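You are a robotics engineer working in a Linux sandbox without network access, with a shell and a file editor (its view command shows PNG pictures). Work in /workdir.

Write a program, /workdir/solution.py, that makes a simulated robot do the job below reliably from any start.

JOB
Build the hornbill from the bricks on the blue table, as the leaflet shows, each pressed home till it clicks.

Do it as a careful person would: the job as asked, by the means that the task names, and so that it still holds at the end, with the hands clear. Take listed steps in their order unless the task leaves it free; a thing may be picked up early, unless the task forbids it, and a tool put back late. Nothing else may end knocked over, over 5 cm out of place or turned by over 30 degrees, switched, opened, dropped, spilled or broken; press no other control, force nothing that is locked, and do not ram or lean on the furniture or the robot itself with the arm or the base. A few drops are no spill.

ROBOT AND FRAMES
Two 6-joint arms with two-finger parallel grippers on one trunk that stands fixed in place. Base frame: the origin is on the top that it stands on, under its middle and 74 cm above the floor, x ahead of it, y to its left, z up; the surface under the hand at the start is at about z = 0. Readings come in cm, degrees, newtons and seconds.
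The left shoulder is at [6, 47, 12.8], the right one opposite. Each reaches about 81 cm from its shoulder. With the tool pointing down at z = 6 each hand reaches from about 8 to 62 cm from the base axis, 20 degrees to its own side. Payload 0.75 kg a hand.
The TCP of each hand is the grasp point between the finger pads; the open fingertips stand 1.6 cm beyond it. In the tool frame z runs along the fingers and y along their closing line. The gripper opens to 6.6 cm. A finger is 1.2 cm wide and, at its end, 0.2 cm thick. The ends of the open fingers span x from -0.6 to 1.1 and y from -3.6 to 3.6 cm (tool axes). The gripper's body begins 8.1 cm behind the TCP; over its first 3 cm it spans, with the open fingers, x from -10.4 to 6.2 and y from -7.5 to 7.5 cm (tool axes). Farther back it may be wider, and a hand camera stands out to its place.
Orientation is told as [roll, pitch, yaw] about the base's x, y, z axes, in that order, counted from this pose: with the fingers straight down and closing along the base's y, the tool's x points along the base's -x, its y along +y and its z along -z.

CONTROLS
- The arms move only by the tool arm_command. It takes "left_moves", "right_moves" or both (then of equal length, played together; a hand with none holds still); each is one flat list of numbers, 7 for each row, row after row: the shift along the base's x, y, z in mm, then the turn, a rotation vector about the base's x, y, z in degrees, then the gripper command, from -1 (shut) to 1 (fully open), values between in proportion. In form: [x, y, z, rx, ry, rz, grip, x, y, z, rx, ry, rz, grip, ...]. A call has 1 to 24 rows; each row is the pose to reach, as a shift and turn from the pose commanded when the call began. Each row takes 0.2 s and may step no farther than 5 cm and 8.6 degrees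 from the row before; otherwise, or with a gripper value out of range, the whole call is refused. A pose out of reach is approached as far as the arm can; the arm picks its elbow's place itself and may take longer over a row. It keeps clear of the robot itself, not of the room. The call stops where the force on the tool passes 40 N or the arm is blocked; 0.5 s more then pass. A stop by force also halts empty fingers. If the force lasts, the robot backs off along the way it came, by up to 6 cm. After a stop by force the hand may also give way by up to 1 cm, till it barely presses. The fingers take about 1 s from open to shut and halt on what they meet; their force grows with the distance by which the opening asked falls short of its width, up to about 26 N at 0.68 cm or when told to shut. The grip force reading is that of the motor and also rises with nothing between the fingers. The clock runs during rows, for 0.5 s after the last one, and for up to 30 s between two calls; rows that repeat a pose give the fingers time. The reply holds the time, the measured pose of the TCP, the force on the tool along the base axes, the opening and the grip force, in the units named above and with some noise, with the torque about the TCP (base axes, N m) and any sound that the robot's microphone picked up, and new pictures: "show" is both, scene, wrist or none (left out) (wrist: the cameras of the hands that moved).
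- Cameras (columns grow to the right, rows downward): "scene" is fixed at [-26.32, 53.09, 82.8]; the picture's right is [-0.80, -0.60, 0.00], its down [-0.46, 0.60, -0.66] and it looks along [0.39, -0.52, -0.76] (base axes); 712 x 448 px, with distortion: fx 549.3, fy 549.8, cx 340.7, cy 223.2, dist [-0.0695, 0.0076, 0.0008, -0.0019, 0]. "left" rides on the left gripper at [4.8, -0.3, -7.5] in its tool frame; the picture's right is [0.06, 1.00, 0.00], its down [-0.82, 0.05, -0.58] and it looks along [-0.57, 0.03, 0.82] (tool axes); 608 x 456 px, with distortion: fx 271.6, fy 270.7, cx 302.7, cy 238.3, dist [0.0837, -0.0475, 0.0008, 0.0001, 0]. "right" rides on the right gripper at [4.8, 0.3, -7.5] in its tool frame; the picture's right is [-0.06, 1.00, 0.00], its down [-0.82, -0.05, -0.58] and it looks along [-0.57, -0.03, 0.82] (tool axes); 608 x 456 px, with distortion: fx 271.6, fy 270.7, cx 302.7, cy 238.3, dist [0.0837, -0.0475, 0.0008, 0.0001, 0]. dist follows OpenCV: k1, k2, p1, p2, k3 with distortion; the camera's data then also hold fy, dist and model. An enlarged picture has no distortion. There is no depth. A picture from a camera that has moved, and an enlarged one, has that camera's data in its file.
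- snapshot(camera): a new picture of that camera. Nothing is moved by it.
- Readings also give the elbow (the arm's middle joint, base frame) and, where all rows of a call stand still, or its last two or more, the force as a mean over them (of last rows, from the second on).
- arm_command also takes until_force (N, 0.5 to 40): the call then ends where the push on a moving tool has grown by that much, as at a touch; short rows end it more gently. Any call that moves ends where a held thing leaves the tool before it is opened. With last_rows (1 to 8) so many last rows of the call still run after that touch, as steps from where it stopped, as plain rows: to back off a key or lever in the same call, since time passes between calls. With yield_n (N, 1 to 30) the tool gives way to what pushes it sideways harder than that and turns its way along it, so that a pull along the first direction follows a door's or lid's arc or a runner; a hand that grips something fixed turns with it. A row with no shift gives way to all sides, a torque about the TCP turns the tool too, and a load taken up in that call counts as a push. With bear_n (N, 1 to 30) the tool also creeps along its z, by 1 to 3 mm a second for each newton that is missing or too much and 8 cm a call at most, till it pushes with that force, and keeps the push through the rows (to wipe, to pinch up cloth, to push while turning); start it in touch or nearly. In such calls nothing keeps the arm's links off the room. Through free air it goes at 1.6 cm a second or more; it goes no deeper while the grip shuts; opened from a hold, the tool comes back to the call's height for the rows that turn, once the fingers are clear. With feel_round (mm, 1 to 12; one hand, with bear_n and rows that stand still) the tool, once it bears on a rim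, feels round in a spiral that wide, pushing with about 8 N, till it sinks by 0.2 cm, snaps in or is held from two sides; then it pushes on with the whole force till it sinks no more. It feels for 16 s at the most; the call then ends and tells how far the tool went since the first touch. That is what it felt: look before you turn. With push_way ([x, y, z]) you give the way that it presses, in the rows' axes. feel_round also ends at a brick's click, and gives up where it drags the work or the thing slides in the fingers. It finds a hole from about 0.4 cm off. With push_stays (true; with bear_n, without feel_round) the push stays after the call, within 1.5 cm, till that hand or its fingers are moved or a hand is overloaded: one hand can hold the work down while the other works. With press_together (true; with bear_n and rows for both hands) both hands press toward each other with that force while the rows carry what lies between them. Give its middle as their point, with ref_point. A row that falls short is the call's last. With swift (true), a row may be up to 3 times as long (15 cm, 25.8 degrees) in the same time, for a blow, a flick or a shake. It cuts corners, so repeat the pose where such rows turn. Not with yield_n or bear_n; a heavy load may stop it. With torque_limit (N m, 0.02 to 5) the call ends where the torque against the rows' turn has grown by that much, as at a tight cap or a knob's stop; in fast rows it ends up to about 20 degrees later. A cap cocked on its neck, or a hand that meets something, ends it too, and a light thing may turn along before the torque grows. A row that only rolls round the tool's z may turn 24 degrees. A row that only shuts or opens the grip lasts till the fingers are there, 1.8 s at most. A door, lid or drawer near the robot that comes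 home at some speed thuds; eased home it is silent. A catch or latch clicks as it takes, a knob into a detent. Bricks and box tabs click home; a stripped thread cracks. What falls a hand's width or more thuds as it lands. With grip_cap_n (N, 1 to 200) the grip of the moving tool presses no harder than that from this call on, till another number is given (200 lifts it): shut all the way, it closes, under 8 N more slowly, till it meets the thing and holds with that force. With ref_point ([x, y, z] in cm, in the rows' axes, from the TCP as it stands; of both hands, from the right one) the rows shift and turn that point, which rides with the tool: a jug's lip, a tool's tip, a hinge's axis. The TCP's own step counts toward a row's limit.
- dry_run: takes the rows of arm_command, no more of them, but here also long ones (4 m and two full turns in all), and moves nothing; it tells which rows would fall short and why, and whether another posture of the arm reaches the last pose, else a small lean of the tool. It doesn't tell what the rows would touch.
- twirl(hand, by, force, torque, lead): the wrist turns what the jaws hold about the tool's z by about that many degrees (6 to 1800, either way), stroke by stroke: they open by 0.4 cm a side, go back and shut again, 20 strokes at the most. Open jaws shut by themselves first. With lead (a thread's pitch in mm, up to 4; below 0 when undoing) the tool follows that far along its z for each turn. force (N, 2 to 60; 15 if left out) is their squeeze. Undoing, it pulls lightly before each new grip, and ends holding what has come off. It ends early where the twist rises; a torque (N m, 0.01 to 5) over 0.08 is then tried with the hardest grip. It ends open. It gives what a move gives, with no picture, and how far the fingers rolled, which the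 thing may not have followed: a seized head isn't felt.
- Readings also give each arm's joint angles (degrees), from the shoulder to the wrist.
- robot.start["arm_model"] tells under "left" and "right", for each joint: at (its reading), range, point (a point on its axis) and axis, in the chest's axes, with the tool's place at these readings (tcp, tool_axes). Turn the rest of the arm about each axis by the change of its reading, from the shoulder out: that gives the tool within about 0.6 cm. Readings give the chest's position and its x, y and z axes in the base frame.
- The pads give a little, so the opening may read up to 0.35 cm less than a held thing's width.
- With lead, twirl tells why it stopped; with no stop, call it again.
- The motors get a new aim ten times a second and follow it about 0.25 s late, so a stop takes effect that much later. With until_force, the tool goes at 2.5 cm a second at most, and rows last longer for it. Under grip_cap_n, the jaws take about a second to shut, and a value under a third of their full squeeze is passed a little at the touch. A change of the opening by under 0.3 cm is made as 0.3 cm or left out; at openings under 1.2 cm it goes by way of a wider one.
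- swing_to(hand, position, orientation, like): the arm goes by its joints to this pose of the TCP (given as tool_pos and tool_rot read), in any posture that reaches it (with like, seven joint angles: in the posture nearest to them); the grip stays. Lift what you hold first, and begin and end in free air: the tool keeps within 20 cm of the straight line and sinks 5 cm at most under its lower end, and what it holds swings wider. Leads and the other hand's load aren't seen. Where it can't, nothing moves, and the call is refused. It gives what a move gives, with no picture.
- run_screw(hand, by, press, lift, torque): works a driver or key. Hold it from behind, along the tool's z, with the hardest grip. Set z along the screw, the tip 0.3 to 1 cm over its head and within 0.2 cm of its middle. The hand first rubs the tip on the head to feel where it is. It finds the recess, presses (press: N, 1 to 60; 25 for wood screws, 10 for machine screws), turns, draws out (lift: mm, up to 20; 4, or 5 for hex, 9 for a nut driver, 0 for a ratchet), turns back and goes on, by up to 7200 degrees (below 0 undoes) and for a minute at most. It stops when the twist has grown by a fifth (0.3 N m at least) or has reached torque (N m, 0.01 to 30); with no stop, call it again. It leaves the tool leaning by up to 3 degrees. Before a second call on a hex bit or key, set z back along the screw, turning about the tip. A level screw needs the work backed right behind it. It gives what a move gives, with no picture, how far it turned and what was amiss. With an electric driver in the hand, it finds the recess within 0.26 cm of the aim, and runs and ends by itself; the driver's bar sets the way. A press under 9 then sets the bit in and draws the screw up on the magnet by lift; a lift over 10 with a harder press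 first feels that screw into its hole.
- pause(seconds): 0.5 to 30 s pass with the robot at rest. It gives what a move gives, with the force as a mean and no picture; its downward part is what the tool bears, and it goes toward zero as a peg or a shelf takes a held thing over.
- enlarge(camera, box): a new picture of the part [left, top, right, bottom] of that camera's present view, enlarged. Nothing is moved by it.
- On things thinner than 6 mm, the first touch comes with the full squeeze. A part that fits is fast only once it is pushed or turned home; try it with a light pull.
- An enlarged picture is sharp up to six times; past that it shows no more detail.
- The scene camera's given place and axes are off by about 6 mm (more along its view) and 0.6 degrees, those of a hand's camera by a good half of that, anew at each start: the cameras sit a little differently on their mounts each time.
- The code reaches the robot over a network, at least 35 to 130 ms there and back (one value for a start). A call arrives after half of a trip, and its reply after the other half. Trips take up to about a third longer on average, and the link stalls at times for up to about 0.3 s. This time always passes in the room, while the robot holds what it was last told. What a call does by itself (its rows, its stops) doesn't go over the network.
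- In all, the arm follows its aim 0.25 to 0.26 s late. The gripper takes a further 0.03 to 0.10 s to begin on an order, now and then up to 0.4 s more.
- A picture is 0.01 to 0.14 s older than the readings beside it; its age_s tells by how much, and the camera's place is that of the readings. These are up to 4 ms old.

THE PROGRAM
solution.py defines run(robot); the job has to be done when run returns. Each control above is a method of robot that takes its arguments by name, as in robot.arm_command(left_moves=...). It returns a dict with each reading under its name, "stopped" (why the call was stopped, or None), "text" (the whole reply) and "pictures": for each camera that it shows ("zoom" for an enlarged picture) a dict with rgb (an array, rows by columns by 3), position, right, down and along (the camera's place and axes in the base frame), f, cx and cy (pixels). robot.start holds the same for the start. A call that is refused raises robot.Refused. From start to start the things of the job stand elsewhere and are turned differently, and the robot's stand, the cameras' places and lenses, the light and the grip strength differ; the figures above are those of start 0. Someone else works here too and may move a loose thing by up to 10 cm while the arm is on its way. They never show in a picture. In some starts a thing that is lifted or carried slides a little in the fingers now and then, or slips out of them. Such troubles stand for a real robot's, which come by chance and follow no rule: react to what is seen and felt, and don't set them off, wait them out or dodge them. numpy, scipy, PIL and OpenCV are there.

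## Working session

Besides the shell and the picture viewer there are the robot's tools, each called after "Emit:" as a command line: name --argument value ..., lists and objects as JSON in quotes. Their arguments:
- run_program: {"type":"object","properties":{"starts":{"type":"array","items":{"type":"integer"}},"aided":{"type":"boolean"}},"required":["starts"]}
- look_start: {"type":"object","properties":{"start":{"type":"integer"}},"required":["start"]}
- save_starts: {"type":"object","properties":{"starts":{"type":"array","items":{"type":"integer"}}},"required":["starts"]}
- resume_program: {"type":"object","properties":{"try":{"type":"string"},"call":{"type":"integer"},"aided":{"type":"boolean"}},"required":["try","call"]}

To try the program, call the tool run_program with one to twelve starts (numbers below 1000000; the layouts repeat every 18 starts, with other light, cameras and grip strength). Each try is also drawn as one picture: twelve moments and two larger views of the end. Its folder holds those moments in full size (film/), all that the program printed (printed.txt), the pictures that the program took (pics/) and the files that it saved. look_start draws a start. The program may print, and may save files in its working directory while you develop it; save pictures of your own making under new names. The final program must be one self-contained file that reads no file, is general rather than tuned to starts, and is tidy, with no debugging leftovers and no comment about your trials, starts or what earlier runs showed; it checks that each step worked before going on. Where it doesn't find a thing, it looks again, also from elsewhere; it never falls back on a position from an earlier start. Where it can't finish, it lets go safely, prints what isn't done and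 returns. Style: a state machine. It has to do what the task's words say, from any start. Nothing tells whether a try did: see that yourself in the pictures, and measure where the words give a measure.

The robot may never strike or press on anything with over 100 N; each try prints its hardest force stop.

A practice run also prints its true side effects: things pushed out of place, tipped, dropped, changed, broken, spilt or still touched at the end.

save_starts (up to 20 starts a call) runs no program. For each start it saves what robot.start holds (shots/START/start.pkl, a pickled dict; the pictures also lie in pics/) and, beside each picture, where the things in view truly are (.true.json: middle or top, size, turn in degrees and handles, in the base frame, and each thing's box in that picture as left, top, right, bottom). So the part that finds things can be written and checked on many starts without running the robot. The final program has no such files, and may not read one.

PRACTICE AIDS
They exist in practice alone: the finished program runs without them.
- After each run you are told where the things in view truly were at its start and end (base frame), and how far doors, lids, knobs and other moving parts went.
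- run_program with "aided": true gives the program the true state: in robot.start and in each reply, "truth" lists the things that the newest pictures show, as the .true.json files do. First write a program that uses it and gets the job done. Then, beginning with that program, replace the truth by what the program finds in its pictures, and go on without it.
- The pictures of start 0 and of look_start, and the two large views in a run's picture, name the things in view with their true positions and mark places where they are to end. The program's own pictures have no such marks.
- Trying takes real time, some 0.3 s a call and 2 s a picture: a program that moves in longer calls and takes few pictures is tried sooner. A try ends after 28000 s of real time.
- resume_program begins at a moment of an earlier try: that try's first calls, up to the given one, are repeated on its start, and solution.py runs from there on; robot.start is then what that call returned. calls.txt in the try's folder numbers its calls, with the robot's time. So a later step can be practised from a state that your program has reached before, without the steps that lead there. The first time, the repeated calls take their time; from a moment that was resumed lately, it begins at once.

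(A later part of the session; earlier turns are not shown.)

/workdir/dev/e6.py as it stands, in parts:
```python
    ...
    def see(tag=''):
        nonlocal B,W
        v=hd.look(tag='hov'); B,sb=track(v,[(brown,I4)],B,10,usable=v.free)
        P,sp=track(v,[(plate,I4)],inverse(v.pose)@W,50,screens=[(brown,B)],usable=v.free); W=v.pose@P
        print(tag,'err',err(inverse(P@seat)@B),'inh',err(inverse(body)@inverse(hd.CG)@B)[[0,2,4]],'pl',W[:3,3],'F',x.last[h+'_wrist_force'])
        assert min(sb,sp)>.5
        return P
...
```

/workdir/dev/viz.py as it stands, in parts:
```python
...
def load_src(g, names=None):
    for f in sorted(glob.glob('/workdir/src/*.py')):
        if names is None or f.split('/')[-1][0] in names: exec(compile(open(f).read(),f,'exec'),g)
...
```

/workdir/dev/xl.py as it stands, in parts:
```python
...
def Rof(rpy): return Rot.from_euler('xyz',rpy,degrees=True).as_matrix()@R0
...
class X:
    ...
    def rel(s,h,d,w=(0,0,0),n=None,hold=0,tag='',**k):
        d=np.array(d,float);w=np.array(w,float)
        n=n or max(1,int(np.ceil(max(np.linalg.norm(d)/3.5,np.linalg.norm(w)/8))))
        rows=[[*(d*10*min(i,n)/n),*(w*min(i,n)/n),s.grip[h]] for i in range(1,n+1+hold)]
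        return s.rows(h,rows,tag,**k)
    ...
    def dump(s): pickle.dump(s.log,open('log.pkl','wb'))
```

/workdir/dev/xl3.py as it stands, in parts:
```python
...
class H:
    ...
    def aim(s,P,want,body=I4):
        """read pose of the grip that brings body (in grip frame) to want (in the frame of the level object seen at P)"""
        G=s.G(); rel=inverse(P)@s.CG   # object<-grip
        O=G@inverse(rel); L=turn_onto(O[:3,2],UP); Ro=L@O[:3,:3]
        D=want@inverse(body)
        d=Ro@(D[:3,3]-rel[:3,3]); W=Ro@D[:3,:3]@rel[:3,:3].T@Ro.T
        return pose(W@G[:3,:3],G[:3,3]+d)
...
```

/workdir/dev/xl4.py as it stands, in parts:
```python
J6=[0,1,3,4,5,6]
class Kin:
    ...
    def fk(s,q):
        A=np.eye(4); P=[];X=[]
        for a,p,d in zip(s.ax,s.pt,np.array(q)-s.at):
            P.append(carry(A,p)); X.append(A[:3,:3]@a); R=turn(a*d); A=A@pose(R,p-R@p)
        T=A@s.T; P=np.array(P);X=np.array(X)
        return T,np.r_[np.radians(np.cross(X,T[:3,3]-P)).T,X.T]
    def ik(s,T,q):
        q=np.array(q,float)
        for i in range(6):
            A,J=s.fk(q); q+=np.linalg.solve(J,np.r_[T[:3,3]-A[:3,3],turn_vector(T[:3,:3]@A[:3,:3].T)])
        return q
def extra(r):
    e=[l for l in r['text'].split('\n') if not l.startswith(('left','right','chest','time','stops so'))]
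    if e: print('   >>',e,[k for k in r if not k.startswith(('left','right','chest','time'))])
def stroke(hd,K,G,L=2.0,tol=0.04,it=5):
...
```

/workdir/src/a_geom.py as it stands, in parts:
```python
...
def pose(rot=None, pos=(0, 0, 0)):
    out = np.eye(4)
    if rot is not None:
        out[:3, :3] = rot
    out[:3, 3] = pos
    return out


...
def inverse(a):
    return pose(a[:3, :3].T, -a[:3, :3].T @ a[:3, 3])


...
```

```bash
cd /workdir; cat dev/xl3.py dev/xl4.py; cat dev/e6.py; cat dev/t5.py
```

```text
I4=np.eye(4)
TIPS=pose(pos=(0.3,0,1.6))
FL=np.array([[(.53,0,0),(-.53,0,0)],[(-.53,0,0),(-2.49,.57,-5.42)],[(.53,.02,0),(1.15,2.64,-4.42)]])
class Lines:
    def __init__(s,gap):
        P=[];T=[]
        for sd in(-1,1):
            for (a,b),n in zip(FL,(14,30,30)):
                a=a*[1,sd,1]+[0,sd*gap/2,0]; b=b*[1,sd,1]+[0,sd*gap/2,0]
                P.append(a+np.linspace(.08,.9,n)[:,None]*(b-a)); T.append(np.tile(unit(b-a),(n,1)))
        s.points=np.concatenate(P); s.tangents=np.concatenate(T); s.kinds=np.zeros(len(s.points),int)
    def hides(s,p,e,g): return np.zeros(len(p),bool)
def finger_mask(v,CG,gap,m=0.08):
    k=np.zeros((v.height,v.width),np.uint8)
    for sd in(-1,1):
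        pts=np.array([(-.53,-m,0),(.53+m,-m,0),(1.15+m,2.64,-4.42),(1.4,2.0,-4.85),(1.4,12,-4.85),(-4,12,-7.5),(-3.3,.7-m,-7.5)])
        pts=np.array([(-.53,-m,0),(.53+m,-m,0),(.98+m,1.9,-3.2),(1.0,14,-3.3),(-4,14,-7.5),(-3.3,.7-m,-7.5)])
        q=pts*[1,sd,1]+[0,sd*gap/2,0]
        cv2.fillPoly(k,[np.rint(v.pixels(carry(CG,q))).astype(np.int32)],1)
    return (k==0)&v.valid
def track(v,parts,P,width,screens=(),slack=(1,1,1,5,5,5),usable=None):
    res=[fit_edges(v,parts,P,slack,reach=(12,8,6,4,2.5,2),screens=screens,usable=usable)]
    for sc,P1 in slide_search(v,parts,P,width,screens,usable,count=3):
        res.append(fit_edges(v,parts,P1,slack,reach=(12,8,6,4,2.5,2),screens=screens,usable=usable))
    P2,s=max(res,key=lambda a:a[1].mean()); return P2,s.mean()
class H:
    def __init__(s,x,h):
        s.x=x; s.h=h; s.n=0
        v=View(x.zoom(h,[152,100,456,328],f'cal_{h}')['pictures']['zoom']); T=pose(x.R(h),x.pos(h))
        P0=inverse(v.pose)@T@TIPS; res=[]; parts=[(Lines(x.last[h+'_finger_gap']),I4)]
        for dz in(0,-.5,.5,1,-1):
            for sc,P in slide_search(v,parts,P0@pose(pos=(0,0,dz)),50,count=2): res.append(fit_edges(v,parts,P,[.5,.5,.7,.2,.2,.2],reach=(12,8,5,3,2)))
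        s.CG,sup=max(res,key=lambda a:a[1].mean()); print('cal',(inverse(P0)@s.CG)[:3,3],sup.mean())
    def G(s): return pose(s.x.R(s.h),s.x.pos(s.h))@TIPS
    def look(s,box=(152,20,456,248),tag='v'):
        s.n+=1; v=View(s.x.zoom(s.h,list(box),f'{tag}{s.n}')['pictures']['zoom'])
        v.pose=s.G()@inverse(s.CG); v.free=finger_mask(v,s.CG,s.x.last[s.h+'_finger_gap']); v.tag=f'{tag}{s.n}'; return v
    def go(s,G,it=1,tol=0.03,**k):
        T=G@inverse(TIPS); x=s.x;h=s.h
        for i in range(it):
            d=T[:3,3]-x.pos(h); w=turn_vector(T[:3,:3]@x.R(h).T)
            if i and norm(d)<tol and norm(w)<0.3: break
            r=x.rel(h,d,w,**k)
        return r
    def aim(s,P,want,body=I4):
        """read pose of the grip that brings body (in grip frame) to want (in the frame of the level object seen at P)"""
        G=s.G(); rel=inverse(P)@s.CG   # object<-grip
        O=G@inverse(rel); L=turn_onto(O[:3,2],UP); Ro=L@O[:3,:3]
        D=want@inverse(body)
        d=Ro@(D[:3,3]-rel[:3,3]); W=Ro@D[:3,:3]@rel[:3,:3].T@Ro.T
        return pose(W@G[:3,:3],G[:3,3]+d)
def err(A):
    return np.r_[A[:3,3]*10,turn_vector(A)]
def near_sym(P,yaw_ref):
    assert s>.6
    return P
def true_of(x,name,near):
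    x.note(x.r.snapshot(camera='scene'))
    o=min([o for o in x.truth if o['name']==name],key=lambda o:norm(np.array(o['centre'][:2])-near[:2]))
    return (*o['centre'][:2],o['yaw'])
def pick(hd,name,sol,w,gx=0.0,gz=0.6,flip=False):
    x=hd.x;h=hd.h; parts=[(sol,I4)]
    W=flat_pose(*w); F=turn([0,0,180 if flip else 0])@FINGERS_DOWN
    x.grip[h]=1
    hd.go(W@pose(F,(gx,0,9)),1); hd.go(W@pose(F,(gx,0,4.5)),2)
    w2=true_of(x,name,np.array(w))
    if norm(np.array(w2[:2])-w[:2])>.5:
        W=flat_pose(*w2); hd.go(W@pose(F,(gx,0,4.5)),2); print('moved',w2)
    for z in(3.2,2.7,gz):
        v=hd.look(); P,s=track(v,parts,inverse(v.pose)@W,70,usable=v.free); W=v.pose@P
        print('pick',round(s,2),err(inverse(pose(F))@inverse(P)@hd.CG))
        assert s>.6
        hd.go(hd.aim(P,pose(F,(gx,0,z))),3)
    v=hd.look(); P,s=track(v,parts,inverse(v.pose)@W,30,usable=v.free); print('down',round(s,2),err(inverse(pose(F))@inverse(P)@hd.CG))
    x.grip[h]=-1; x.rel(h,[0,0,0],hold=6); x.st(h,'closed')
    x.rel(h,[0,0,6]); x.st(h,'lifted')
    v=hd.look(tag='held'); P,s=track(v,parts,hd.CG@inverse(pose(F,(gx,0,gz))),30,usable=v.free); print('held',round(s,2),err(inverse(pose(F))@inverse(P)@hd.CG))
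    assert s>.6
    return P
J6=[0,1,3,4,5,6]
class Kin:
    def __init__(s,m,chest):
        s.at=np.array(m['at'])[J6]; s.pt=np.array(m['point'])[J6]+chest; s.ax=unit(np.array(m['axis'])[J6])
        s.T=pose(Rot.from_matrix(np.array(m['tool_axes']).T).as_matrix(),np.array(m['tcp'])+chest)
    def fk(s,q):
        A=np.eye(4); P=[];X=[]
        for a,p,d in zip(s.ax,s.pt,np.array(q)-s.at):
            P.append(carry(A,p)); X.append(A[:3,:3]@a); R=turn(a*d); A=A@pose(R,p-R@p)
        T=A@s.T; P=np.array(P);X=np.array(X)
        return T,np.r_[np.radians(np.cross(X,T[:3,3]-P)).T,X.T]
    def ik(s,T,q):
        q=np.array(q,float)
        for i in range(6):
            A,J=s.fk(q); q+=np.linalg.solve(J,np.r_[T[:3,3]-A[:3,3],turn_vector(T[:3,:3]@A[:3,:3].T)])
        return q
def extra(r):
    e=[l for l in r['text'].split('\n') if not l.startswith(('left','right','chest','time','stops so'))]
    if e: print('   >>',e,[k for k in r if not k.startswith(('left','right','chest','time'))])
def stroke(hd,K,G,L=2.0,tol=0.04,it=5):
    x=hd.x;h=hd.h; T=G@inverse(TIPS)
    for i in range(it):
        e=np.r_[T[:3,3]-x.pos(h),turn_vector(T[:3,:3]@x.R(h).T)]
        eg=G[:3,3]-hd.G()[:3,3]
        if i and norm(eg[:2])<tol and abs(eg[2])<.1 and norm(e[3:])<.4: break
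        J=K.fk(np.array(x.last[h+'_joint angles'])[J6])[1]
        a=np.array([0,0,-L,0,0,0])+J@np.array([1.2,0,0,2,0,2.5])
        rows=[]
        for t in [.5,1,1,1,.8,.62,.46,.33,.22,.13,.06,0]:
            d=e-a*t; rows.append([*(10*d[:3]),*d[3:],x.grip[h]])
        x.rows(h,rows)
    return i
def run(robot):
    x=X(robot); h='right'; x.rel('left',[-5,25,0]); hd=H(x,h)
    K=Kin(robot.start['arm_model'][h],np.array(robot.start['chest position']))
    plate=brick_solid(8,4,PLATE_H); brown=brick_solid(4)
    B=pick(hd,'brown two-by-four brick',brown,(33.6,-15.6,72),gz=0.9)
    W=flat_pose(22.9,-11.5,70); seat=pose(pos=(0,0,PLATE_H))
    body=inverse(hd.CG)@B
    hd.go(W@seat@pose(pos=(0,0,4))@inverse(body),2)
    def see(tag=''):
        nonlocal B,W
        v=hd.look(tag='hov'); B,sb=track(v,[(brown,I4)],B,10,usable=v.free)
        P,sp=track(v,[(plate,I4)],inverse(v.pose)@W,50,screens=[(brown,B)],usable=v.free); W=v.pose@P
        print(tag,'err',err(inverse(P@seat)@B),'inh',err(inverse(body)@inverse(hd.CG)@B)[[0,2,4]],'pl',W[:3,3],'F',x.last[h+'_wrist_force'])
        assert min(sb,sp)>.5
        return P
    P=see(); hd.go(hd.aim(P,seat@pose(pos=(0,0,1.5)),inverse(hd.CG)@B),2)
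    for off in [(.3,0),(.2,0),(0,.2),(.15,0),(0,.15),(.1,0),(0,.1),(.05,0),(0,0)]:
        P=see('top'); n=stroke(hd,K,hd.aim(P,seat@pose(pos=(*off,.62)),inverse(hd.CG)@B))
        P=see(f'OFF {off} n={n}')
        r=x.rel(h,[0,0,-.5],n=6); extra(r); P=see('  d5')
        r=x.rel(h,[0,0,-.3],n=4); extra(r); P=see('  d8')
        if (inverse(P@seat)@B)[2,3]<.3:
            for i in range(10):
                r=x.rel(h,[0,0,-.25],n=3); extra(r); P=see('  more')
                if r['stopped']: print(r['stopped']); break
            break
        x.rel(h,[0,0,2])
    x.dump()
from viz import *
load_src(globals(),'ab'); exec(open('xl.py').read())
def feats(rgb):
    L=np.log(cv2.GaussianBlur(rgb.astype(np.float32),(0,0),.7)+8)
    return np.dstack([L.mean(2),L[...,0]-L[...,2],L[...,1]-(L[...,0]+L[...,2])/2])
acc={}
for i in range(18):
    s=pickle.load(open(f'../shots/{i}/start.pkl','rb'))
    for c in('scene','left','right'):
        F=feats(s['pictures'][c]['rgb'])
        for o in json.load(open(f'../shots/{i}/pics/000_{c}.true.json'))['things']:
            l,t,r,b=o['box']; H,W=F.shape[:2]
            if l<12 or t<12 or r>W-12 or b>(H-12 if c=='scene' else 170) or o['name']=='leaflet': continue
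            ring=np.concatenate([F[t-10:t-4,l-8:r+8].reshape(-1,3),F[b+4:b+10,l-8:r+8].reshape(-1,3),F[t:b,l-10:l-4].reshape(-1,3),F[t:b,r+4:r+10].reshape(-1,3)])
            if ring[:,0].std()>.15: continue
            bg=np.median(ring,0); w,h=(r-l)//4,(b-t)//4
            acc.setdefault((o['name'].split()[0],c=='scene'),[]).append(np.median(F[t+h:b-h,l+w:r-w].reshape(-1,3),0)-bg)
            acc.setdefault(('table',c=='scene'),[]).append(bg)
for k in sorted(acc):
    a=np.array(acc[k]); print(k,len(a),a.min(0),np.median(a,0),a.max(0))
# hand shape
ims=[]
for i,h in [(2,'left'),(9,'right'),(7,'right'),(1,'left'),(12,'right'),(6,'left')]:
    s=pickle.load(open(f'../shots/{i}/start.pkl','rb')); v=View(s['pictures']['scene'])
    G=inverse(v.pose)@pose(Rof(s[h+'_tool_rot']),s[h+'_tool_pos'])@pose(pos=(.3,0,1.6))
    im=cv2.resize((255*(v.rgb[:,:,::-1]/255.)**.6).astype(np.uint8),None,fx=2,fy=2,interpolation=cv2.INTER_CUBIC)
    for (x0,x1,y,h0,h1),col in [((-4,3.5,10.3,10,13),(0,255,255)),((-12,-4,3,11,19),(0,0,255)),((3,6.2,1.5,7.8,11),(255,255,0)),((-3.3,2,7.5,4.4,10),(0,255,0))]:
        P=np.array([(a,b,-c) for a in(x0,x1) for b in(-y,y) for c in(h0,h1)]); u=(v.pixels(carry(G,P))*2).astype(int)
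        for a in range(8):
            for b in(1,2,4):
                if a&b==0: cv2.line(im,tuple(u[a]),tuple(u[a|b]),col,1)
    c=(v.pixels(carry(G,[0,0,-10]))*2).astype(int); im=cv2.copyMakeBorder(im,200,200,200,200,0)
    ims.append(im[c[1]:c[1]+400,c[0]:c[0]+400])
cv2.imwrite('../v/a.png',grid(ims,3))
```

```bash
cd /workdir/dev; sed -i "s/            l,t,r,b=o\['box'\]; H,W/            if 'box' not in o: continue\n            l,t,r,b=o['box']; H,W/" t5.py; python t5.py
```

```text
('black', False) 24 [-1.48  0.07 -0.03] [-1.08  0.12 -0.02] [-0.7   0.19 -0.  ]
('black', True) 49 [-1.61  0.02 -0.03] [-1.28  0.1  -0.02] [-0.77  0.17  0.  ]
('brown', False) 4 [-0.83  0.38 -0.07] [-0.63  0.38 -0.06] [-0.62  0.52 -0.06]
('brown', True) 11 [-1.28  0.43 -0.07] [-1.03  0.61 -0.06] [-0.78  0.7  -0.05]
('green', True) 11 [-1.11 -0.2   0.29] [-1.   -0.09  0.6 ] [-0.55  0.06  0.74]
('red', False) 2 [-0.77  1.13 -0.53] [-0.74  1.2  -0.51] [-0.71  1.27 -0.49]
('red', True) 10 [-1.08  1.02 -0.62] [-0.87  1.15 -0.51] [-0.66  1.51 -0.46]
('table', False) 40 [ 5.03 -0.29  0.  ] [ 5.15 -0.09  0.03] [5.37 0.01 0.05]
('table', True) 111 [ 4.9  -0.23  0.  ] [ 5.21 -0.13  0.03] [ 5.39 -0.02  0.06]
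('white', False) 9 [ 0.07  0.14 -0.01] [ 0.15  0.17 -0.01] [ 0.17  0.19 -0.  ]
('white', True) 18 [-0.12  0.17 -0.01] [ 0.02  0.18 -0.01] [ 0.17  0.2  -0.  ]
('yellow', False) 1 [-0.63  1.63  0.41] [-0.63  1.63  0.41] [-0.63  1.63  0.41]
('yellow', True) 12 [-0.84  1.01  0.16] [-0.5   1.61  0.39] [-0.2   2.01  0.59]
```

View /workdir/v/a.png

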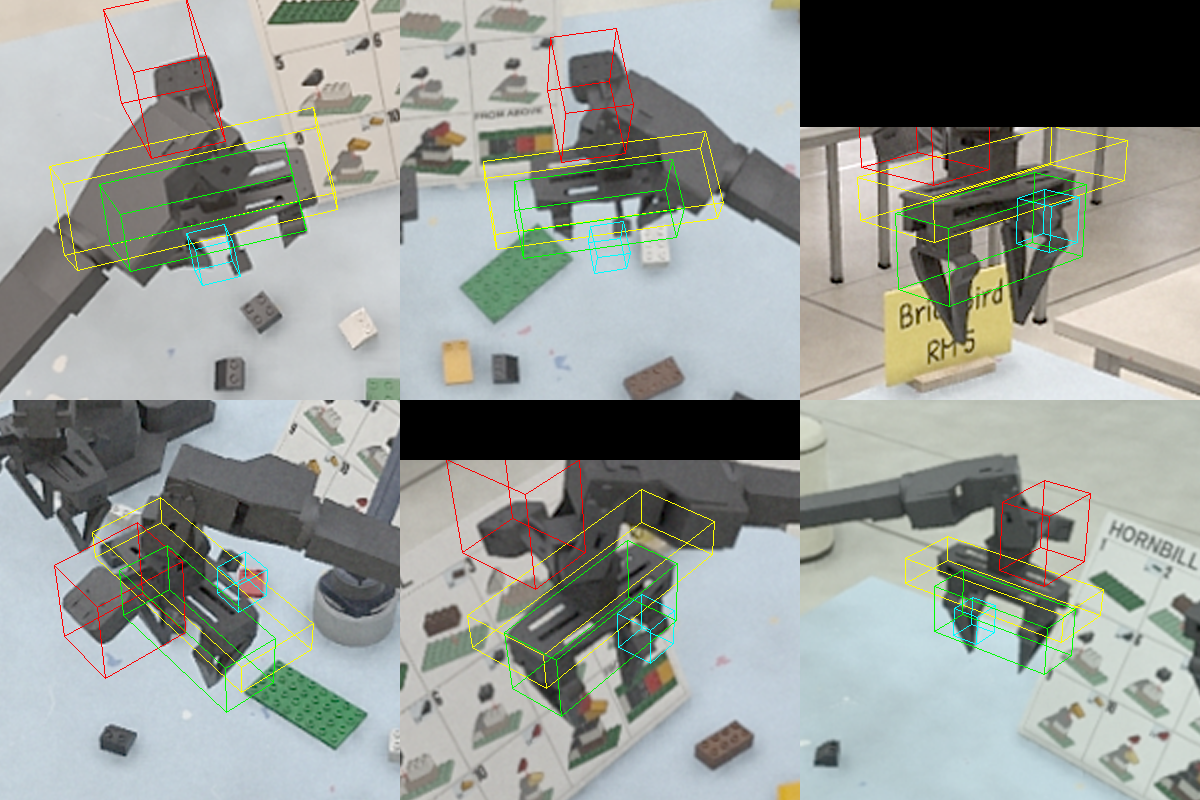

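View /workdir/start0/pics/000_scene.png

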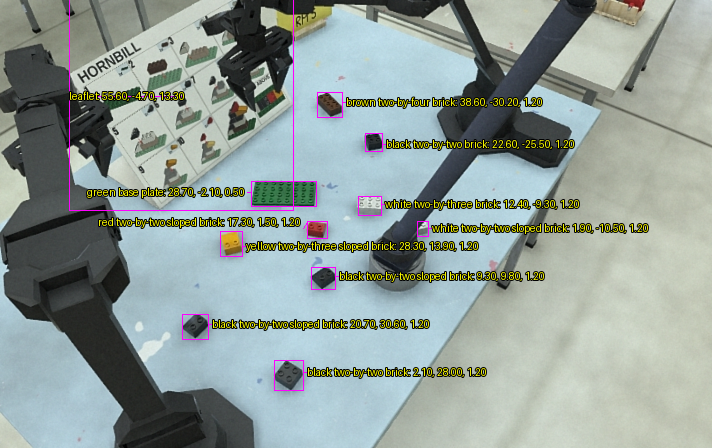

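```bash
cd /workdir; grep -l "feel_round\|bear_n" dev/*.py; grep -v "^$" runs/010_start4/printed.txt | cut -c1-170 | head -90; tail -5 runs/010_start4/calls.txt; grep -n "" runs/010_start4/calls.txt | sed -n '30,50p' | cut -c1-150
```

```text
cal [-0.31 -0.02  0.86] 0.9675694207064194
pick 0.89 [ -0.56  -3.78 -43.62   2.01   1.1   -1.86]
pick 0.91 [  0.76   1.51 -29.73  -0.17   0.19   0.36]
pick 0.91 [  1.01   0.21 -26.86   0.03  -0.08  -0.21]
down 0.89 [-0.19 -0.38 -8.65  0.   -0.05 -0.18]
closed t 17.1 [33.51, -15.25, 2.49] [1.8, -1.2, 69.8] F [-0.7, -0.8, 5.9] gap 3.05 33.0 
lifted t 18.1 [33.19, -15.56, 7.04] [2.6, 0.6, 69.8] F [0.3, -0.8, -3.0] gap 3.05 32.9 
held 0.89 [ 0.36 -0.04 -7.91 -0.08  0.12  0.06]
 err [ 1.03 -5.76 41.54 -2.45 -0.28  1.38] inh [-0.02  0.03  0.03] pl [ 22.3  -11.27   0.12] F [3.2, 4.4, 0.0]
top err [ 0.16  1.33 14.43  0.15  0.12  0.46] inh [-0.   -0.11  0.21] pl [ 22.46 -11.32   0.11] F [-0.3, 1.1, 1.7]
OFF (0.3, 0) n=2 err [ 3.12 -0.11  6.42  0.05 -0.45  0.28] inh [-0.03 -0.01  0.16] pl [ 22.47 -11.36   0.13] F [1.2, 1.6, 2.5]
  d5 err [ 2.96  0.09  3.9   0.14 -0.22  0.23] inh [-0.08 -0.    0.35] pl [ 22.49 -11.36   0.12] F [1.4, 1.2, 10.8]
  d8 err [ 2.97  0.12  3.95  0.07 -0.34  0.22] inh [-0.1  -0.    0.48] pl [ 22.49 -11.36   0.1 ] F [0.3, -1.3, 16.0]
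top err [-0.46  0.4   5.07  0.34  1.77  0.28] inh [-0.1   0.05  0.44] pl [ 22.28 -11.73   0.13] F [-0.4, -1.3, -3.6]
OFF (0.2, 0) n=2 err [ 2.09 -0.18  6.8   0.15 -0.08  0.07] inh [-0.11 -0.04  0.54] pl [ 22.26 -11.76   0.13] F [0.5, 1.7, 2.3]
  d5 err [ 1.94  0.26  3.92  0.23 -0.16  0.06] inh [-0.11 -0.02  0.53] pl [ 22.32 -11.69   0.11] F [0.7, 0.0, 9.8]
  d8 err [ 1.94  0.32  3.94  0.24 -0.09  0.1 ] inh [-0.16  0.03  0.69] pl [ 22.33 -11.66   0.11] F [-0.6, -2.3, 16.8]
top err [-1.23  0.88  5.42  0.16  1.86 -0.12] inh [-0.14  0.03  0.65] pl [ 22.03 -12.07   0.13] F [0.5, -0.6, -3.9]
OFF (0, 0.2) n=4 err [ 0.86  1.92  7.17 -0.15 -0.23 -0.11] inh [-0.16 -0.04  0.76] pl [ 22.03 -12.1    0.12] F [0.9, 1.2, 1.8]
  d5 err [ 1.34  2.77  3.92 -0.17 -0.38 -0.08] inh [-0.14 -0.09  0.75] pl [ 22.04 -12.12   0.11] F [0.5, -1.2, 9.2]
  d8 err [ 1.35  2.77  3.88 -0.11 -0.15 -0.12] inh [-0.18 -0.03  0.91] pl [ 22.05 -12.1    0.1 ] F [0.2, -2.0, 13.5]
top err [-3.52  3.21  7.77 -0.01  1.78 -0.03] inh [-0.19 -0.05  0.94] pl [ 21.88 -12.39   0.1 ] F [0.1, -1.0, -3.0]
OFF (0.15, 0) n=2 err [ 1.48 -0.55  6.88  0.23 -0.28  0.17] inh [-0.23  0.01  0.99] pl [ 21.86 -12.4    0.13] F [1.1, 0.3, 1.4]
  d5 err [ 1.61  0.29  4.02  0.21 -0.26  0.23] inh [-0.26  0.09  1.06] pl [ 21.89 -12.41   0.12] F [0.6, -2.1, 9.5]
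  d8 err [ 1.67  0.29  3.94  0.14 -0.22  0.21] inh [-0.27  0.05  1.13] pl [ 21.89 -12.41   0.12] F [-0.2, -2.7, 16.1]
top err [-1.44  0.45  6.48  0.19  1.84  0.16] inh [-0.25  0.    1.15] pl [ 21.69 -12.78   0.1 ] F [0.5, -0.9, -3.0]
OFF (0, 0.15) n=2 err [0.6  1.26 6.4  0.33 0.13 0.21] inh [-0.27  0.05  1.16] pl [ 21.67 -12.8    0.13] F [1.5, 0.6, 2.0]
  d5 err [ 0.03  1.49  4.05  0.18 -0.06  0.16] inh [-0.25  0.02  1.12] pl [ 21.73 -12.72   0.12] F [0.1, -0.6, 9.8]
  d8 err [ 0.07  1.55  3.98  0.23 -0.31  0.05] inh [-0.26  0.03  1.13] pl [ 21.74 -12.66   0.1 ] F [0.8, -4.1, 14.9]
top err [-2.38  1.88  6.71  0.42  1.92  0.13] inh [-0.26  0.04  1.11] pl [ 21.43 -13.14   0.13] F [0.0, -0.6, -3.3]
OFF (0.1, 0) n=4 err [ 1.27  0.45  6.35  0.14  0.2  -0.04] inh [-0.27  0.06  1.12] pl [ 21.43 -13.16   0.12] F [0.7, 0.4, 2.1]
  d5 err [ 1.65  0.56  4.06  0.17 -0.08 -0.02] inh [-0.26  0.09  1.07] pl [ 21.45 -13.12   0.12] F [1.4, 0.7, 10.1]
  d8 err [ 1.68  0.56  3.97  0.11 -0.24 -0.07] inh [-0.27  0.08  1.11] pl [ 21.47 -13.07   0.11] F [0.3, -1.3, 14.7]
top err [-2.82  0.91  7.1   0.33  1.86 -0.09] inh [-0.25  0.07  1.09] pl [ 21.28 -13.45   0.1 ] F [0.4, -0.8, -3.5]
OFF (0, 0.1) n=4 err [ 6.76  3.38  4.41 -0.11 -0.16  0.43] inh [-0.19 -2.54  1.11] pl [ 21.21 -14.1    0.11] F [0.8, 1.0, 2.1]
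  d5 err [ 6.84  3.41  3.88 -0.14 -0.35  0.43] inh [-0.18 -2.58  1.12] pl [ 21.26 -14.04   0.1 ] F [0.9, -1.5, 14.3]
  d8 err [ 6.84  3.4   3.96 -0.11 -0.42  0.43] inh [-0.25 -2.53  1.32] pl [ 21.27 -14.02   0.1 ] F [-0.7, -3.2, 18.3]
top err [ 2.74  4.08  5.92 -0.14  1.94  0.14] inh [-0.24 -2.55  1.32] pl [ 21.11 -14.32   0.11] F [-0.4, -1.6, -2.9]
OFF (0.05, 0) n=4 err [-0.62 -0.03  6.44  0.22 -0.27 -0.01] inh [-0.27 -2.52  1.35] pl [ 21.15 -14.29   0.14] F [1.1, 0.5, 2.6]
  d5 err [ 0.24 -0.02  3.09  0.41 -0.31  0.  ] inh [-0.26 -2.53  1.34] pl [ 21.11 -14.3    0.13] F [1.6, 1.2, 6.2]
  d8 err [ 0.27 -0.04  2.83  0.36 -0.44  0.01] inh [-0.25 -2.52  1.33] pl [ 21.12 -14.29   0.13] F [-0.1, -3.6, 12.2]
  more err [ 0.26 -0.02  2.57  0.32 -0.7  -0.01] inh [-0.27 -2.52  1.38] pl [ 21.16 -14.21   0.11] F [0.4, -2.5, 18.1]
  more err [ 0.28 -0.    2.39  0.29 -0.97 -0.05] inh [-0.28 -2.5   1.39] pl [ 21.22 -14.13   0.13] F [-0.8, -4.0, 20.1]
  more err [ 0.28 -0.04  0.23  0.22 -1.06 -0.02] inh [-0.31 -2.47  1.46] pl [ 21.24 -14.04   0.12] F [0.1, -3.3, 20.9]
  more err [ 0.33  0.   -0.07  0.28 -0.69 -0.02] inh [-0.42 -2.4   1.94] pl [ 21.24 -14.04   0.12] F [-1.6, -4.9, 22.4]
   >> ['heard: click'] ['stopped', 'text', 'heard', 'truth', 'pictures']
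  more err [ 0.29 -0.03 -0.21  0.18 -0.29 -0.03] inh [-0.61 -2.27  2.49] pl [ 21.28 -14.     0.13] F [-1.7, -5.4, 29.3]
  more err [ 0.31 -0.03 -0.24  0.08 -0.3  -0.04] inh [-0.72 -2.22  2.9 ] pl [ 21.34 -13.86   0.11] F [-3.1, -6.8, 32.0]
  more err [ 0.31 -0.03 -0.22  0.13 -0.34 -0.02] inh [-0.83 -2.14  3.27] pl [ 21.39 -13.76   0.11] F [-3.2, -8.0, 34.6]
  more err [ 0.29 -0.03 -0.23  0.12 -0.26 -0.04] inh [-0.99 -1.99  3.72] pl [ 21.46 -13.63   0.11] F [-3.1, -8.1, 38.2]
  more err [ 0.29 -0.02 -0.21  0.14 -0.28  0.04] inh [-1.1  -1.78  4.01] pl [ 21.5  -13.56   0.13] F [-2.6, -8.0, 38.0]
   >> ['stopped in row 3 (right hand): the force on the tool passed its limit at 40 N (the readings are from after the stop); the commanded pose is now the measured one']
  more err [ 0.3  -0.01 -0.19  0.07 -0.33  0.  ] inh [-1.2  -1.57  4.22] pl [ 21.54 -13.51   0.16] F [-1.0, 0.8, 1.5]
stopped in row 3 (right hand): the force on the tool passed its limit at 40 N (the readings are from after the stop); the commanded pose is now the measured one
126 156.8 s enlarge
127 158.3 s arm_command
128 158.3 s enlarge
129 159.6 s arm_command
130 159.7 s enlarge
30:30 28.5 s arm_command
31:31 28.5 s enlarge
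32:32 30.5 s arm_command
33:33 30.6 s enlarge
34:34 32.3 s arm_command
35:35 32.3 s enlarge
36:36 33.5 s arm_command
37:37 33.6 s enlarge
38:38 36.8 s arm_command
39:39 39.8 s arm_command
40:40 39.8 s enlarge
41:41 41.8 s arm_command
42:42 41.9 s enlarge
43:43 43.5 s arm_command
44:44 43.5 s enlarge
45:45 44.5 s arm_command
46:46 44.6 s enlarge
47:47 47.8 s arm_command
48:48 50.8 s arm_command
49:49 53.8 s arm_command
50:50 56.8 s arm_command
```

```bash
cd /workdir; python - <<'E'
s=open('dev/e6.py').read()
i=s.index("    for off in [")
s=s[:i]+'''    for off,fr,bn in [((.2,0),3,9),((0,.2),3,9),((-.1,.1),2,9),((.1,-.1),2,4),((.15,.15),3,9),((0,0),0,5),((.1,0),2,28)]:
        P=see('top'); n=stroke(hd,K,hd.aim(P,seat@pose(pos=(*off,.62)),inverse(hd.CG)@B),it=3)
        P=see(f'OFF {off} fr={fr} bn={bn} n={n}')
        t=x.last['time']
        k=dict(feel_round=fr) if fr else {}
        r=x.rel(h,[0,0,0],n=6,bear_n=bn,**k); extra(r); print('   dt',round(x.last['time']-t,1)); P=see('  felt')
        if (inverse(P@seat)@B)[2,3]<.1: break
        x.rel(h,[0,0,2])
    x.dump()
'''
open('dev/e7.py','w').write(s)
E
cat src/a_geom.py src/b_fit.py dev/xl.py dev/xl3.py dev/xl4.py dev/e7.py > solution.py
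```

```text
(no output)
```

Emit:
run_program --starts '[4]' --aided true

```text
start 4: the program ran to its end; ended at 162 s after 67 calls; force stops 0; side effects: hornbill is still touched; picture: runs/011_start4/film.png
truly, at the start (base frame, cm): green base plate middle [22.9, -11.5, 0.5], turned -110.0 degrees; brown two-by-four brick middle [33.6, -15.6, 1.2], turned 72.0 degrees; white two-by-two sloped brick middle [29.8, 1.0, 1.2], turned -139.0 degrees; white two-by-three brick middle [27.7, -40.0, 1.2], turned 31.0 degrees; black two-by-two sloped brick middle [19.0, 11.2, 1.2], turned 5.0 degrees; black two-by-two brick middle [22.1, 2.0, 1.2], turned 145.0 degrees; black two-by-two sloped brick middle [30.4, 12.0, 1.2], turned -51.0 degrees; black two-by-two brick middle [21.6, -33.0, 1.2], turned -25.0 degrees; yellow two-by-three sloped brick middle [5.1, -11.1, 1.2], turned 15.0 degrees; red two-by-two sloped brick middle [8.0, 26.3, 1.2], turned 12.0 degrees; leaflet middle [50.2, -4.7, 13.3], turned -90.0 degrees
truly, at the end (base frame, cm): green base plate middle [22.2, -11.3, 0.5], turned -112.0 degrees; brown two-by-four brick middle [22.2, -11.2, 1.9], turned 68.0 degrees; white two-by-two sloped brick middle [29.8, 1.0, 1.2], turned -139.0 degrees; white two-by-three brick middle [27.7, -40.0, 1.2], turned 31.0 degrees; black two-by-two sloped brick middle [19.0, 11.2, 1.2], turned 5.0 degrees; black two-by-two brick middle [22.1, 2.0, 1.2], turned 145.0 degrees; black two-by-two sloped brick middle [30.4, 12.0, 1.2], turned -51.0 degrees; black two-by-two brick middle [21.6, -33.0, 1.2], turned -25.0 degrees; yellow two-by-three sloped brick middle [5.1, -11.1, 1.2], turned 15.0 degrees; red two-by-two sloped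 brick middle [8.0, 26.3, 1.2], turned 12.0 degrees; leaflet middle [50.2, -4.7, 13.3], turned -90.0 degrees
2.5  -11.35   0.14] F [1.2, 1.0, 1.9]
   >> ['the right tool went since the first touch: [-0.04, 0.16, 0.01]'] ['stopped', 'text', 'the right tool went since the first touch', 'truth', 'pictures']
   dt 17.7
  felt err [ 2.18  0.12  4.24  0.16  0.31 -1.76] inh [-0.1  -0.04  0.52] pl [ 22.44 -11.13   0.1 ] F [-2.6, -6.6, 11.2]
top err [-2.48  1.01  7.55  0.27  2.07 -1.02] inh [-0.08 -0.09  0.5 ] pl [ 22.44 -11.1    0.11] F [-1.2, -1.0, -3.1]
OFF (0, 0.2) fr=3 bn=9 n=2 err [0.24 2.67 5.47 0.31 0.25 0.14] inh [-0.09 -0.06  0.53] pl [ 22.45 -11.11   0.13] F [2.3, 1.1, 1.5]
   >> ['the right tool went since the first touch: [-0.11, 0.02, -0.01]'] ['stopped', 'text', 'the right tool went since the first touch', 'truth', 'pictures']
   dt 17.6
  felt err [ 0.83  2.25  3.92 -0.21 -0.29 -0.43] inh [-0.1  -0.07  0.55] pl [ 22.35 -10.93   0.12] F [-0.8, -6.9, 13.7]
top err [-3.4   4.74  6.14  0.31  2.   -0.01] inh [-0.1  -0.11  0.56] pl [ 22.07 -11.15   0.13] F [0.0, -1.7, -2.4]
OFF (-0.1, 0.1) fr=2 bn=9 n=2 err [-0.83  1.16  7.91 -0.35 -0.36  0.19] inh [-0.12 -0.03  0.57] pl [ 22.09 -11.15   0.13] F [0.5, 0.7, 1.5]
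   >> ['the right tool went since the first touch: [0.19, -0.06, -0.15]'] ['stopped', 'text', 'the right tool went since the first touch', 'truth', 'pictures']
   dt 17.7
  felt err [ 0.21  0.04  2.51  0.45 -0.41  0.03] inh [-0.16  0.03  0.75] pl [ 22.15 -11.19   0.14] F [-0.4, -3.5, 9.6]
top err [ 0.22 -0.02  2.53  0.36 -0.43  0.02] inh [-0.15  0.04  0.67] pl [ 21.73 -11.91   0.51] F [0.0, -1.1, -3.2]
OFF (0.1, -0.1) fr=2 bn=4 n=2 err [ 0.23 -0.01  2.51  0.4  -0.4  -0.01] inh [-0.15  0.05  0.68] pl [ 21.83 -11.86   0.8 ] F [0.9, 0.6, 1.2]
   >> ['the right tool went since the first touch: [-0.05, -0.11, -0.31]'] ['stopped', 'text', 'the right tool went since the first touch', 'truth', 'pictures']
   dt 17.9
  felt err [0.09 0.03 2.14 0.62 2.2  0.04] inh [-0.12 -0.    0.61] pl [ 21.81 -11.83   0.11] F [2.1, 6.7, 4.2]
top err [-15.83   0.03   2.06   0.76   2.22   0.05] inh [-0.13 -0.    0.61] pl [ 22.08 -11.25   0.93] F [-0.3, 0.6, -2.4]
OFF (0.15, 0.15) fr=3 bn=9 n=2 err [0.07 0.04 2.2  0.61 2.22 0.06] inh [-0.14 -0.02  0.66] pl [ 22.   -11.06   1.42] F [0.4, 1.2, 2.5]
   >> ['the right tool went since the first touch: [-0.08, -0.1, -0.15]'] ['stopped', 'text', 'the right tool went since the first touch', 'truth', 'pictures']
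   dt 18.3
  felt err [ 0.19 -0.03  0.55  0.14  0.63  0.02] inh [ 0.03  0.02 -0.3 ] pl [ 21.85 -11.1    0.11] F [-2.4, -7.0, 13.8]
```

```bash
cd /workdir; sed -n '8,16p' runs/011_start4/printed.txt | cut -c1-200
```

```text
lifted t 20.5 [31.64, -7.15, 6.91] [2.8, 1.1, 70.8] F [-0.3, -0.8, -3.2] gap 3.05 32.5 
held 0.88 [ 4.86 -0.04 -5.26 -0.5   1.02 -0.22]
 err [ 1.51 -3.03 44.75 -2.34 -0.71  1.84] inh [-0.05  0.02  0.1 ] pl [ 22.31 -11.3    0.11] F [1.0, 2.9, 1.7]
top err [-0.86  0.29 13.1   0.4   0.36 -0.08] inh [-0.04 -0.09  0.24] pl [ 22.47 -11.35   0.12] F [-0.4, 1.2, 1.1]
OFF (0.2, 0) fr=3 bn=9 n=2 err [ 1.73  0.22  6.12  0.17  0.31 -0.14] inh [-0.05 -0.03  0.23] pl [ 22.5  -11.35   0.14] F [1.2, 1.0, 1.9]
   >> ['the right tool went since the first touch: [-0.04, 0.16, 0.01]'] ['stopped', 'text', 'the right tool went since the first touch', 'truth', 'pictures']
   dt 17.7
  felt err [ 2.18  0.12  4.24  0.16  0.31 -1.76] inh [-0.1  -0.04  0.52] pl [ 22.44 -11.13   0.1 ] F [-2.6, -6.6, 11.2]
top err [-2.48  1.01  7.55  0.27  2.07 -1.02] inh [-0.08 -0.09  0.5 ] pl [ 22.44 -11.1    0.11] F [-1.2, -1.0, -3.1]
```

```bash
cd /workdir/dev; cat > t6.py <<'E'
from viz import *
load_src(globals(),'ab'); exec(open('xl.py').read()); exec(open('xl4.py').read())
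for i in range(18):
    T={}
    for c in('scene','left','right'):
        for o in json.load(open(f'../shots/{i}/pics/000_{c}.true.json'))['things']: T[(o['name'],tuple(o['centre']))]=o
    T=list(T.values()); pl=[o for o in T if 'plate' in o['name']]; lf=[o for o in T if 'leaf' in o['name']]
    d=lambda o:[np.hypot(o['centre'][0]-6,o['centre'][1]-s) for s in(47,-47)]
    br=[o for o in T if 'brick' in o['name']]
    print(i,'plate',pl[0]['centre'][:2] if pl else None,pl and pl[0]['yaw'],np.round(d(pl[0])) if pl else '', 'leaf',lf[0]['centre'][:2],lf[0]['yaw'],'n',len(br),'minreach',np.round(sorted(min(d(o)) for o in br))[[0,-2,-1]], 'L>56',sum(d(o)[0]>56 for o in br),'R>56',sum(d(o)[1]>56 for o in br))
s=pickle.load(open('../shots/0/start.pkl','rb')); print(s.keys()); m=s['arm_model']['right']
for k in m: print(k,np.array(m[k]).tolist())
E
python t6.py
```

```text
0 plate [28.7, -2.1] -145.0 [54. 50.] leaf [55.6, -4.7] -90.0 n 9 minreach [19. 40. 47.] L>56 4 R>56 4Traceback (most recent call last):
  File "/workdir/dev/t6.py", line 10, in <module>
    print(i,'plate',pl[0]['centre'][:2] if pl else None,pl and pl[0]['yaw'],np.round(d(pl[0])) if pl else '', 'leaf',lf[0]['centre'][:2],lf[0]['yaw'],'n',len(br),'minreach',np.round(sorted(min(d(o)) for o in br))[[0,-2,-1]], 'L>56',sum(d(o)[0]>56 for o in br),'R>56',sum(d(o)[1]>56 for o in br))
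                                                                                                                     ~~^^^
IndexError: list index out of range
```

```bash
cd /workdir/dev; sed -i "s/lf\[0\]\['centre'\]\[:2\],lf\[0\]\['yaw'\]/lf and (lf[0]['centre'][:2],lf[0]['yaw'])/" t6.py; python t6.py
```

```text
0 plate [28.7, -2.1] -145.0 [54. 50.] leaf ([55.6, -4.7], -90.0) n 9 minreach [19. 40. 47.] L>56 4 R>56 4
1 plate [13.9, 6.8] 102.0 [41. 54.] leaf [] n 8 minreach [16. 37. 53.] L>56 5 R>56 3
2 plate [16.0, 3.5] -17.0 [45. 51.] leaf ([53.6, -14.6], -91.0) n 9 minreach [27. 47. 48.] L>56 4 R>56 3
3 plate [19.3, 4.5] 37.0 [45. 53.] leaf ([45.8, -10.6], -86.0) n 9 minreach [13. 42. 44.] L>56 4 R>56 4
4 plate [22.9, -11.5] -110.0 [61. 39.] leaf ([50.2, -4.7], -90.0) n 9 minreach [21. 48. 52.] L>56 4 R>56 3
5 plate [21.8, 6.4] -114.0 [44. 56.] leaf ([53.6, 2.6], -86.0) n 9 minreach [17. 38. 39.] L>56 4 R>56 5
6 plate [29.8, -4.7] -10.0 [57. 49.] leaf ([53.6, -11.5], -99.0) n 9 minreach [19. 43. 46.] L>56 5 R>56 2
7 plate [17.3, -11.1] -125.0 [59. 38.] leaf ([61.9, 5.3], -88.0) n 9 minreach [27. 48. 53.] L>56 4 R>56 4
8 plate [26.1, 9.5] -88.0 [43. 60.] leaf ([58.9, 2.0], -78.0) n 9 minreach [24. 40. 47.] L>56 4 R>56 4
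9 plate [39.3, -6.1] 123.0 [63. 53.] leaf ([62.2, 6.5], -92.0) n 9 minreach [22. 49. 50.] L>56 3 R>56 3
10 plate [19.1, -8.2] 20.0 [57. 41.] leaf ([58.0, 10.0], -85.0) n 9 minreach [19. 50. 57.] L>56 2 R>56 6
11 plate [27.4, 9.2] 6.0 [43. 60.] leaf ([53.9, 0.4], -86.0) n 9 minreach [19. 45. 52.] L>56 4 R>56 4
12 plate [16.5, 20.6] -78.0 [28. 68.] leaf ([52.2, -13.0], -91.0) n 9 minreach [14. 48. 54.] L>56 6 R>56 1
13 plate [31.7, -4.4] 176.0 [57. 50.] leaf ([57.1, -17.4], -92.0) n 9 minreach [23. 43. 49.] L>56 4 R>56 3
14 plate [38.3, 12.4] -166.0 [47. 68.] leaf ([60.0, 6.3], -95.0) n 9 minreach [24. 41. 43.] L>56 4 R>56 4
15 plate [31.3, 0.2] -100.0 [53. 54.] leaf ([53.1, -19.8], -97.0) n 9 minreach [22. 45. 51.] L>56 4 R>56 4
16 plate [14.6, -9.8] 116.0 [57. 38.] leaf ([48.0, -8.9], -103.0) n 9 minreach [16. 46. 49.] L>56 4 R>56 3
17 plate [30.5, -4.0] -45.0 [57. 49.] leaf ([53.8, -6.5], -95.0) n 9 minreach [17. 42. 43.] L>56 4 R>56 3
dict_keys(['stopped', 'text', 'time', 'left_tool_pos', 'left_tool_rot', 'left_wrist_force', 'left_moment', 'left_finger_gap', 'left_grip_force', 'left_joint angles', 'left_elbow', 'right_tool_pos', 'right_tool_rot', 'right_wrist_force', 'right_moment', 'right_finger_gap', 'right_grip_force', 'right_joint angles', 'right_elbow', 'chest position', 'chest axes', 'pictures', 'arm_model'])
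at [55.34, 33.6, 0.0, 44.88, 0.11, 103.0, 54.77]
range [[-175.0, 175.0], [-104.0, 70.0], [0.0, 0.0], [2.0, 178.0], [-175.0, 175.0], [-105.0, 126.0], [-175.0, 175.0]]
point [[6.0, -47.0, -4.8], [6.0, -47.0, 0.0], [6.0, -47.0, 0.0], [18.26, -29.26, 21.7], [29.4, -13.14, 25.69], [34.98, -5.08, 27.69], [34.81, -5.3, 17.22]]
axis [[0.0, 0.0, 1.0], [-0.8226, 0.5687, 0.0], [0.0, 0.0, 0.0], [-0.8226, 0.5687, 0.0], [0.5572, 0.806, 0.1998], [-0.8228, 0.5683, 0.0018], [-0.0161, -0.0201, -0.9997]]
slides [False, False, False, False, False, False, False]
tcp [34.66, -5.49, 7.72]
tool_axes [[-0.9998, -0.0095, 0.0155], [-0.0098, 0.9998, -0.02], [-0.0153, -0.0201, -0.9997]]
```

```bash
cd /workdir/dev; cat > t7.py <<'E'
from viz import *
load_src(globals(),'ab'); exec(open('xl.py').read()); exec(open('xl4.py').read())
L=pickle.load(open('../runs/010_start4/log.pkl','rb')); s=pickle.load(open('../shots/4/start.pkl','rb'))
K=Kin(s['arm_model']['right'],np.array(s['chest position']))
R=[r for t,r in L if 'right_tool_pos' in r]
# last stroke end then presses
d=[0,-.5,-.3]+[-.25]*9
R=R[-13:-1]
T0=pose(Rof(R[0]['right_tool_rot']),R[0]['right_tool_pos']); q0=np.array(R[0]['right_joint angles'])[J6]
print('fk err',K.fk(q0)[0][:3,3]-T0[:3,3])
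qa=K.ik(T0,q0); z=0; A=[];B=[]
for dz,r in zip(d,R):
    z+=dz; q=np.array(r['right_joint angles'])[J6]; qc=K.ik(pose(pos=(0,0,z))@T0,q0)-qa+q0
    J=K.fk(q)[1]; F=np.r_[r['right_wrist_force'],r['right_moment']]
    tau=-(np.degrees(J[:3]).T@F[:3]/100+J[3:].T@F[3:])
    print(round(z,2),qc-q,tau); A.append(qc-q);B.append(tau)
A=np.array(A);B=np.array(B)
for j in range(6): print(j,np.polyfit(A[:,j],B[:,j],1)*[57.3,1])
E
python t7.py
```

```text
fk err [-0.02 -0.03  0.01]
0 [0. 0. 0. 0. 0. 0.] [0.16 0.95 0.92 0.21 0.13 0.12]
-0.5 [-0.    0.06  0.25  0.03 -0.31 -0.15] [0.27 2.29 2.09 0.14 0.27 0.07]
-0.8 [-0.1   0.41  0.36  0.05 -0.66 -0.18] [ 0.43  3.84  1.52  0.27 -0.86  0.08]
-1.05 [-0.1   0.7   0.52  0.07 -0.72 -0.21] [ 0.46  6.02  3.38  0.2  -0.65  0.05]
-1.3 [-0.1   0.99  0.59  0.08 -0.87 -0.23] [ 0.3   6.55  3.15  0.17 -1.03  0.04]
-1.55 [-0.1   0.99  0.64  0.1  -0.73 -0.26] [ 0.48  6.97  3.74  0.26 -0.78  0.05]
-1.8 [-0.1   1.29  0.7   0.12 -0.98 -0.29] [ 0.19  7.25  3.23  0.12 -1.26  0.03]
-2.05 [-0.1   1.59  0.85  0.13 -1.23 -0.32] [ 0.2   9.74  4.8   0.06 -1.27  0.06]
-2.3 [-0.1   1.9   0.99  0.05 -1.19 -0.34] [-0.05 10.63  4.84 -0.06 -1.55  0.06]
-2.55 [-0.1   2.21  1.04  0.07 -1.24 -0.37] [ 0.1  11.51  5.11  0.01 -1.7   0.07]
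-2.8 [-0.1   2.52  1.17  0.09 -1.19 -0.4 ] [ 0.13 12.89  6.06  0.02 -1.61  0.09]
-3.05 [-0.1   2.84  1.21  0.11 -1.34 -0.43] [ 0.32 12.86  6.14  0.05 -1.51  0.05]
0 [-21.49   0.22]
1 [240.12   2.22]
2 [252.05   0.7 ]
3 [-41.89   0.18]
4 [86.23  0.33]
5 [5.73 0.09]
```

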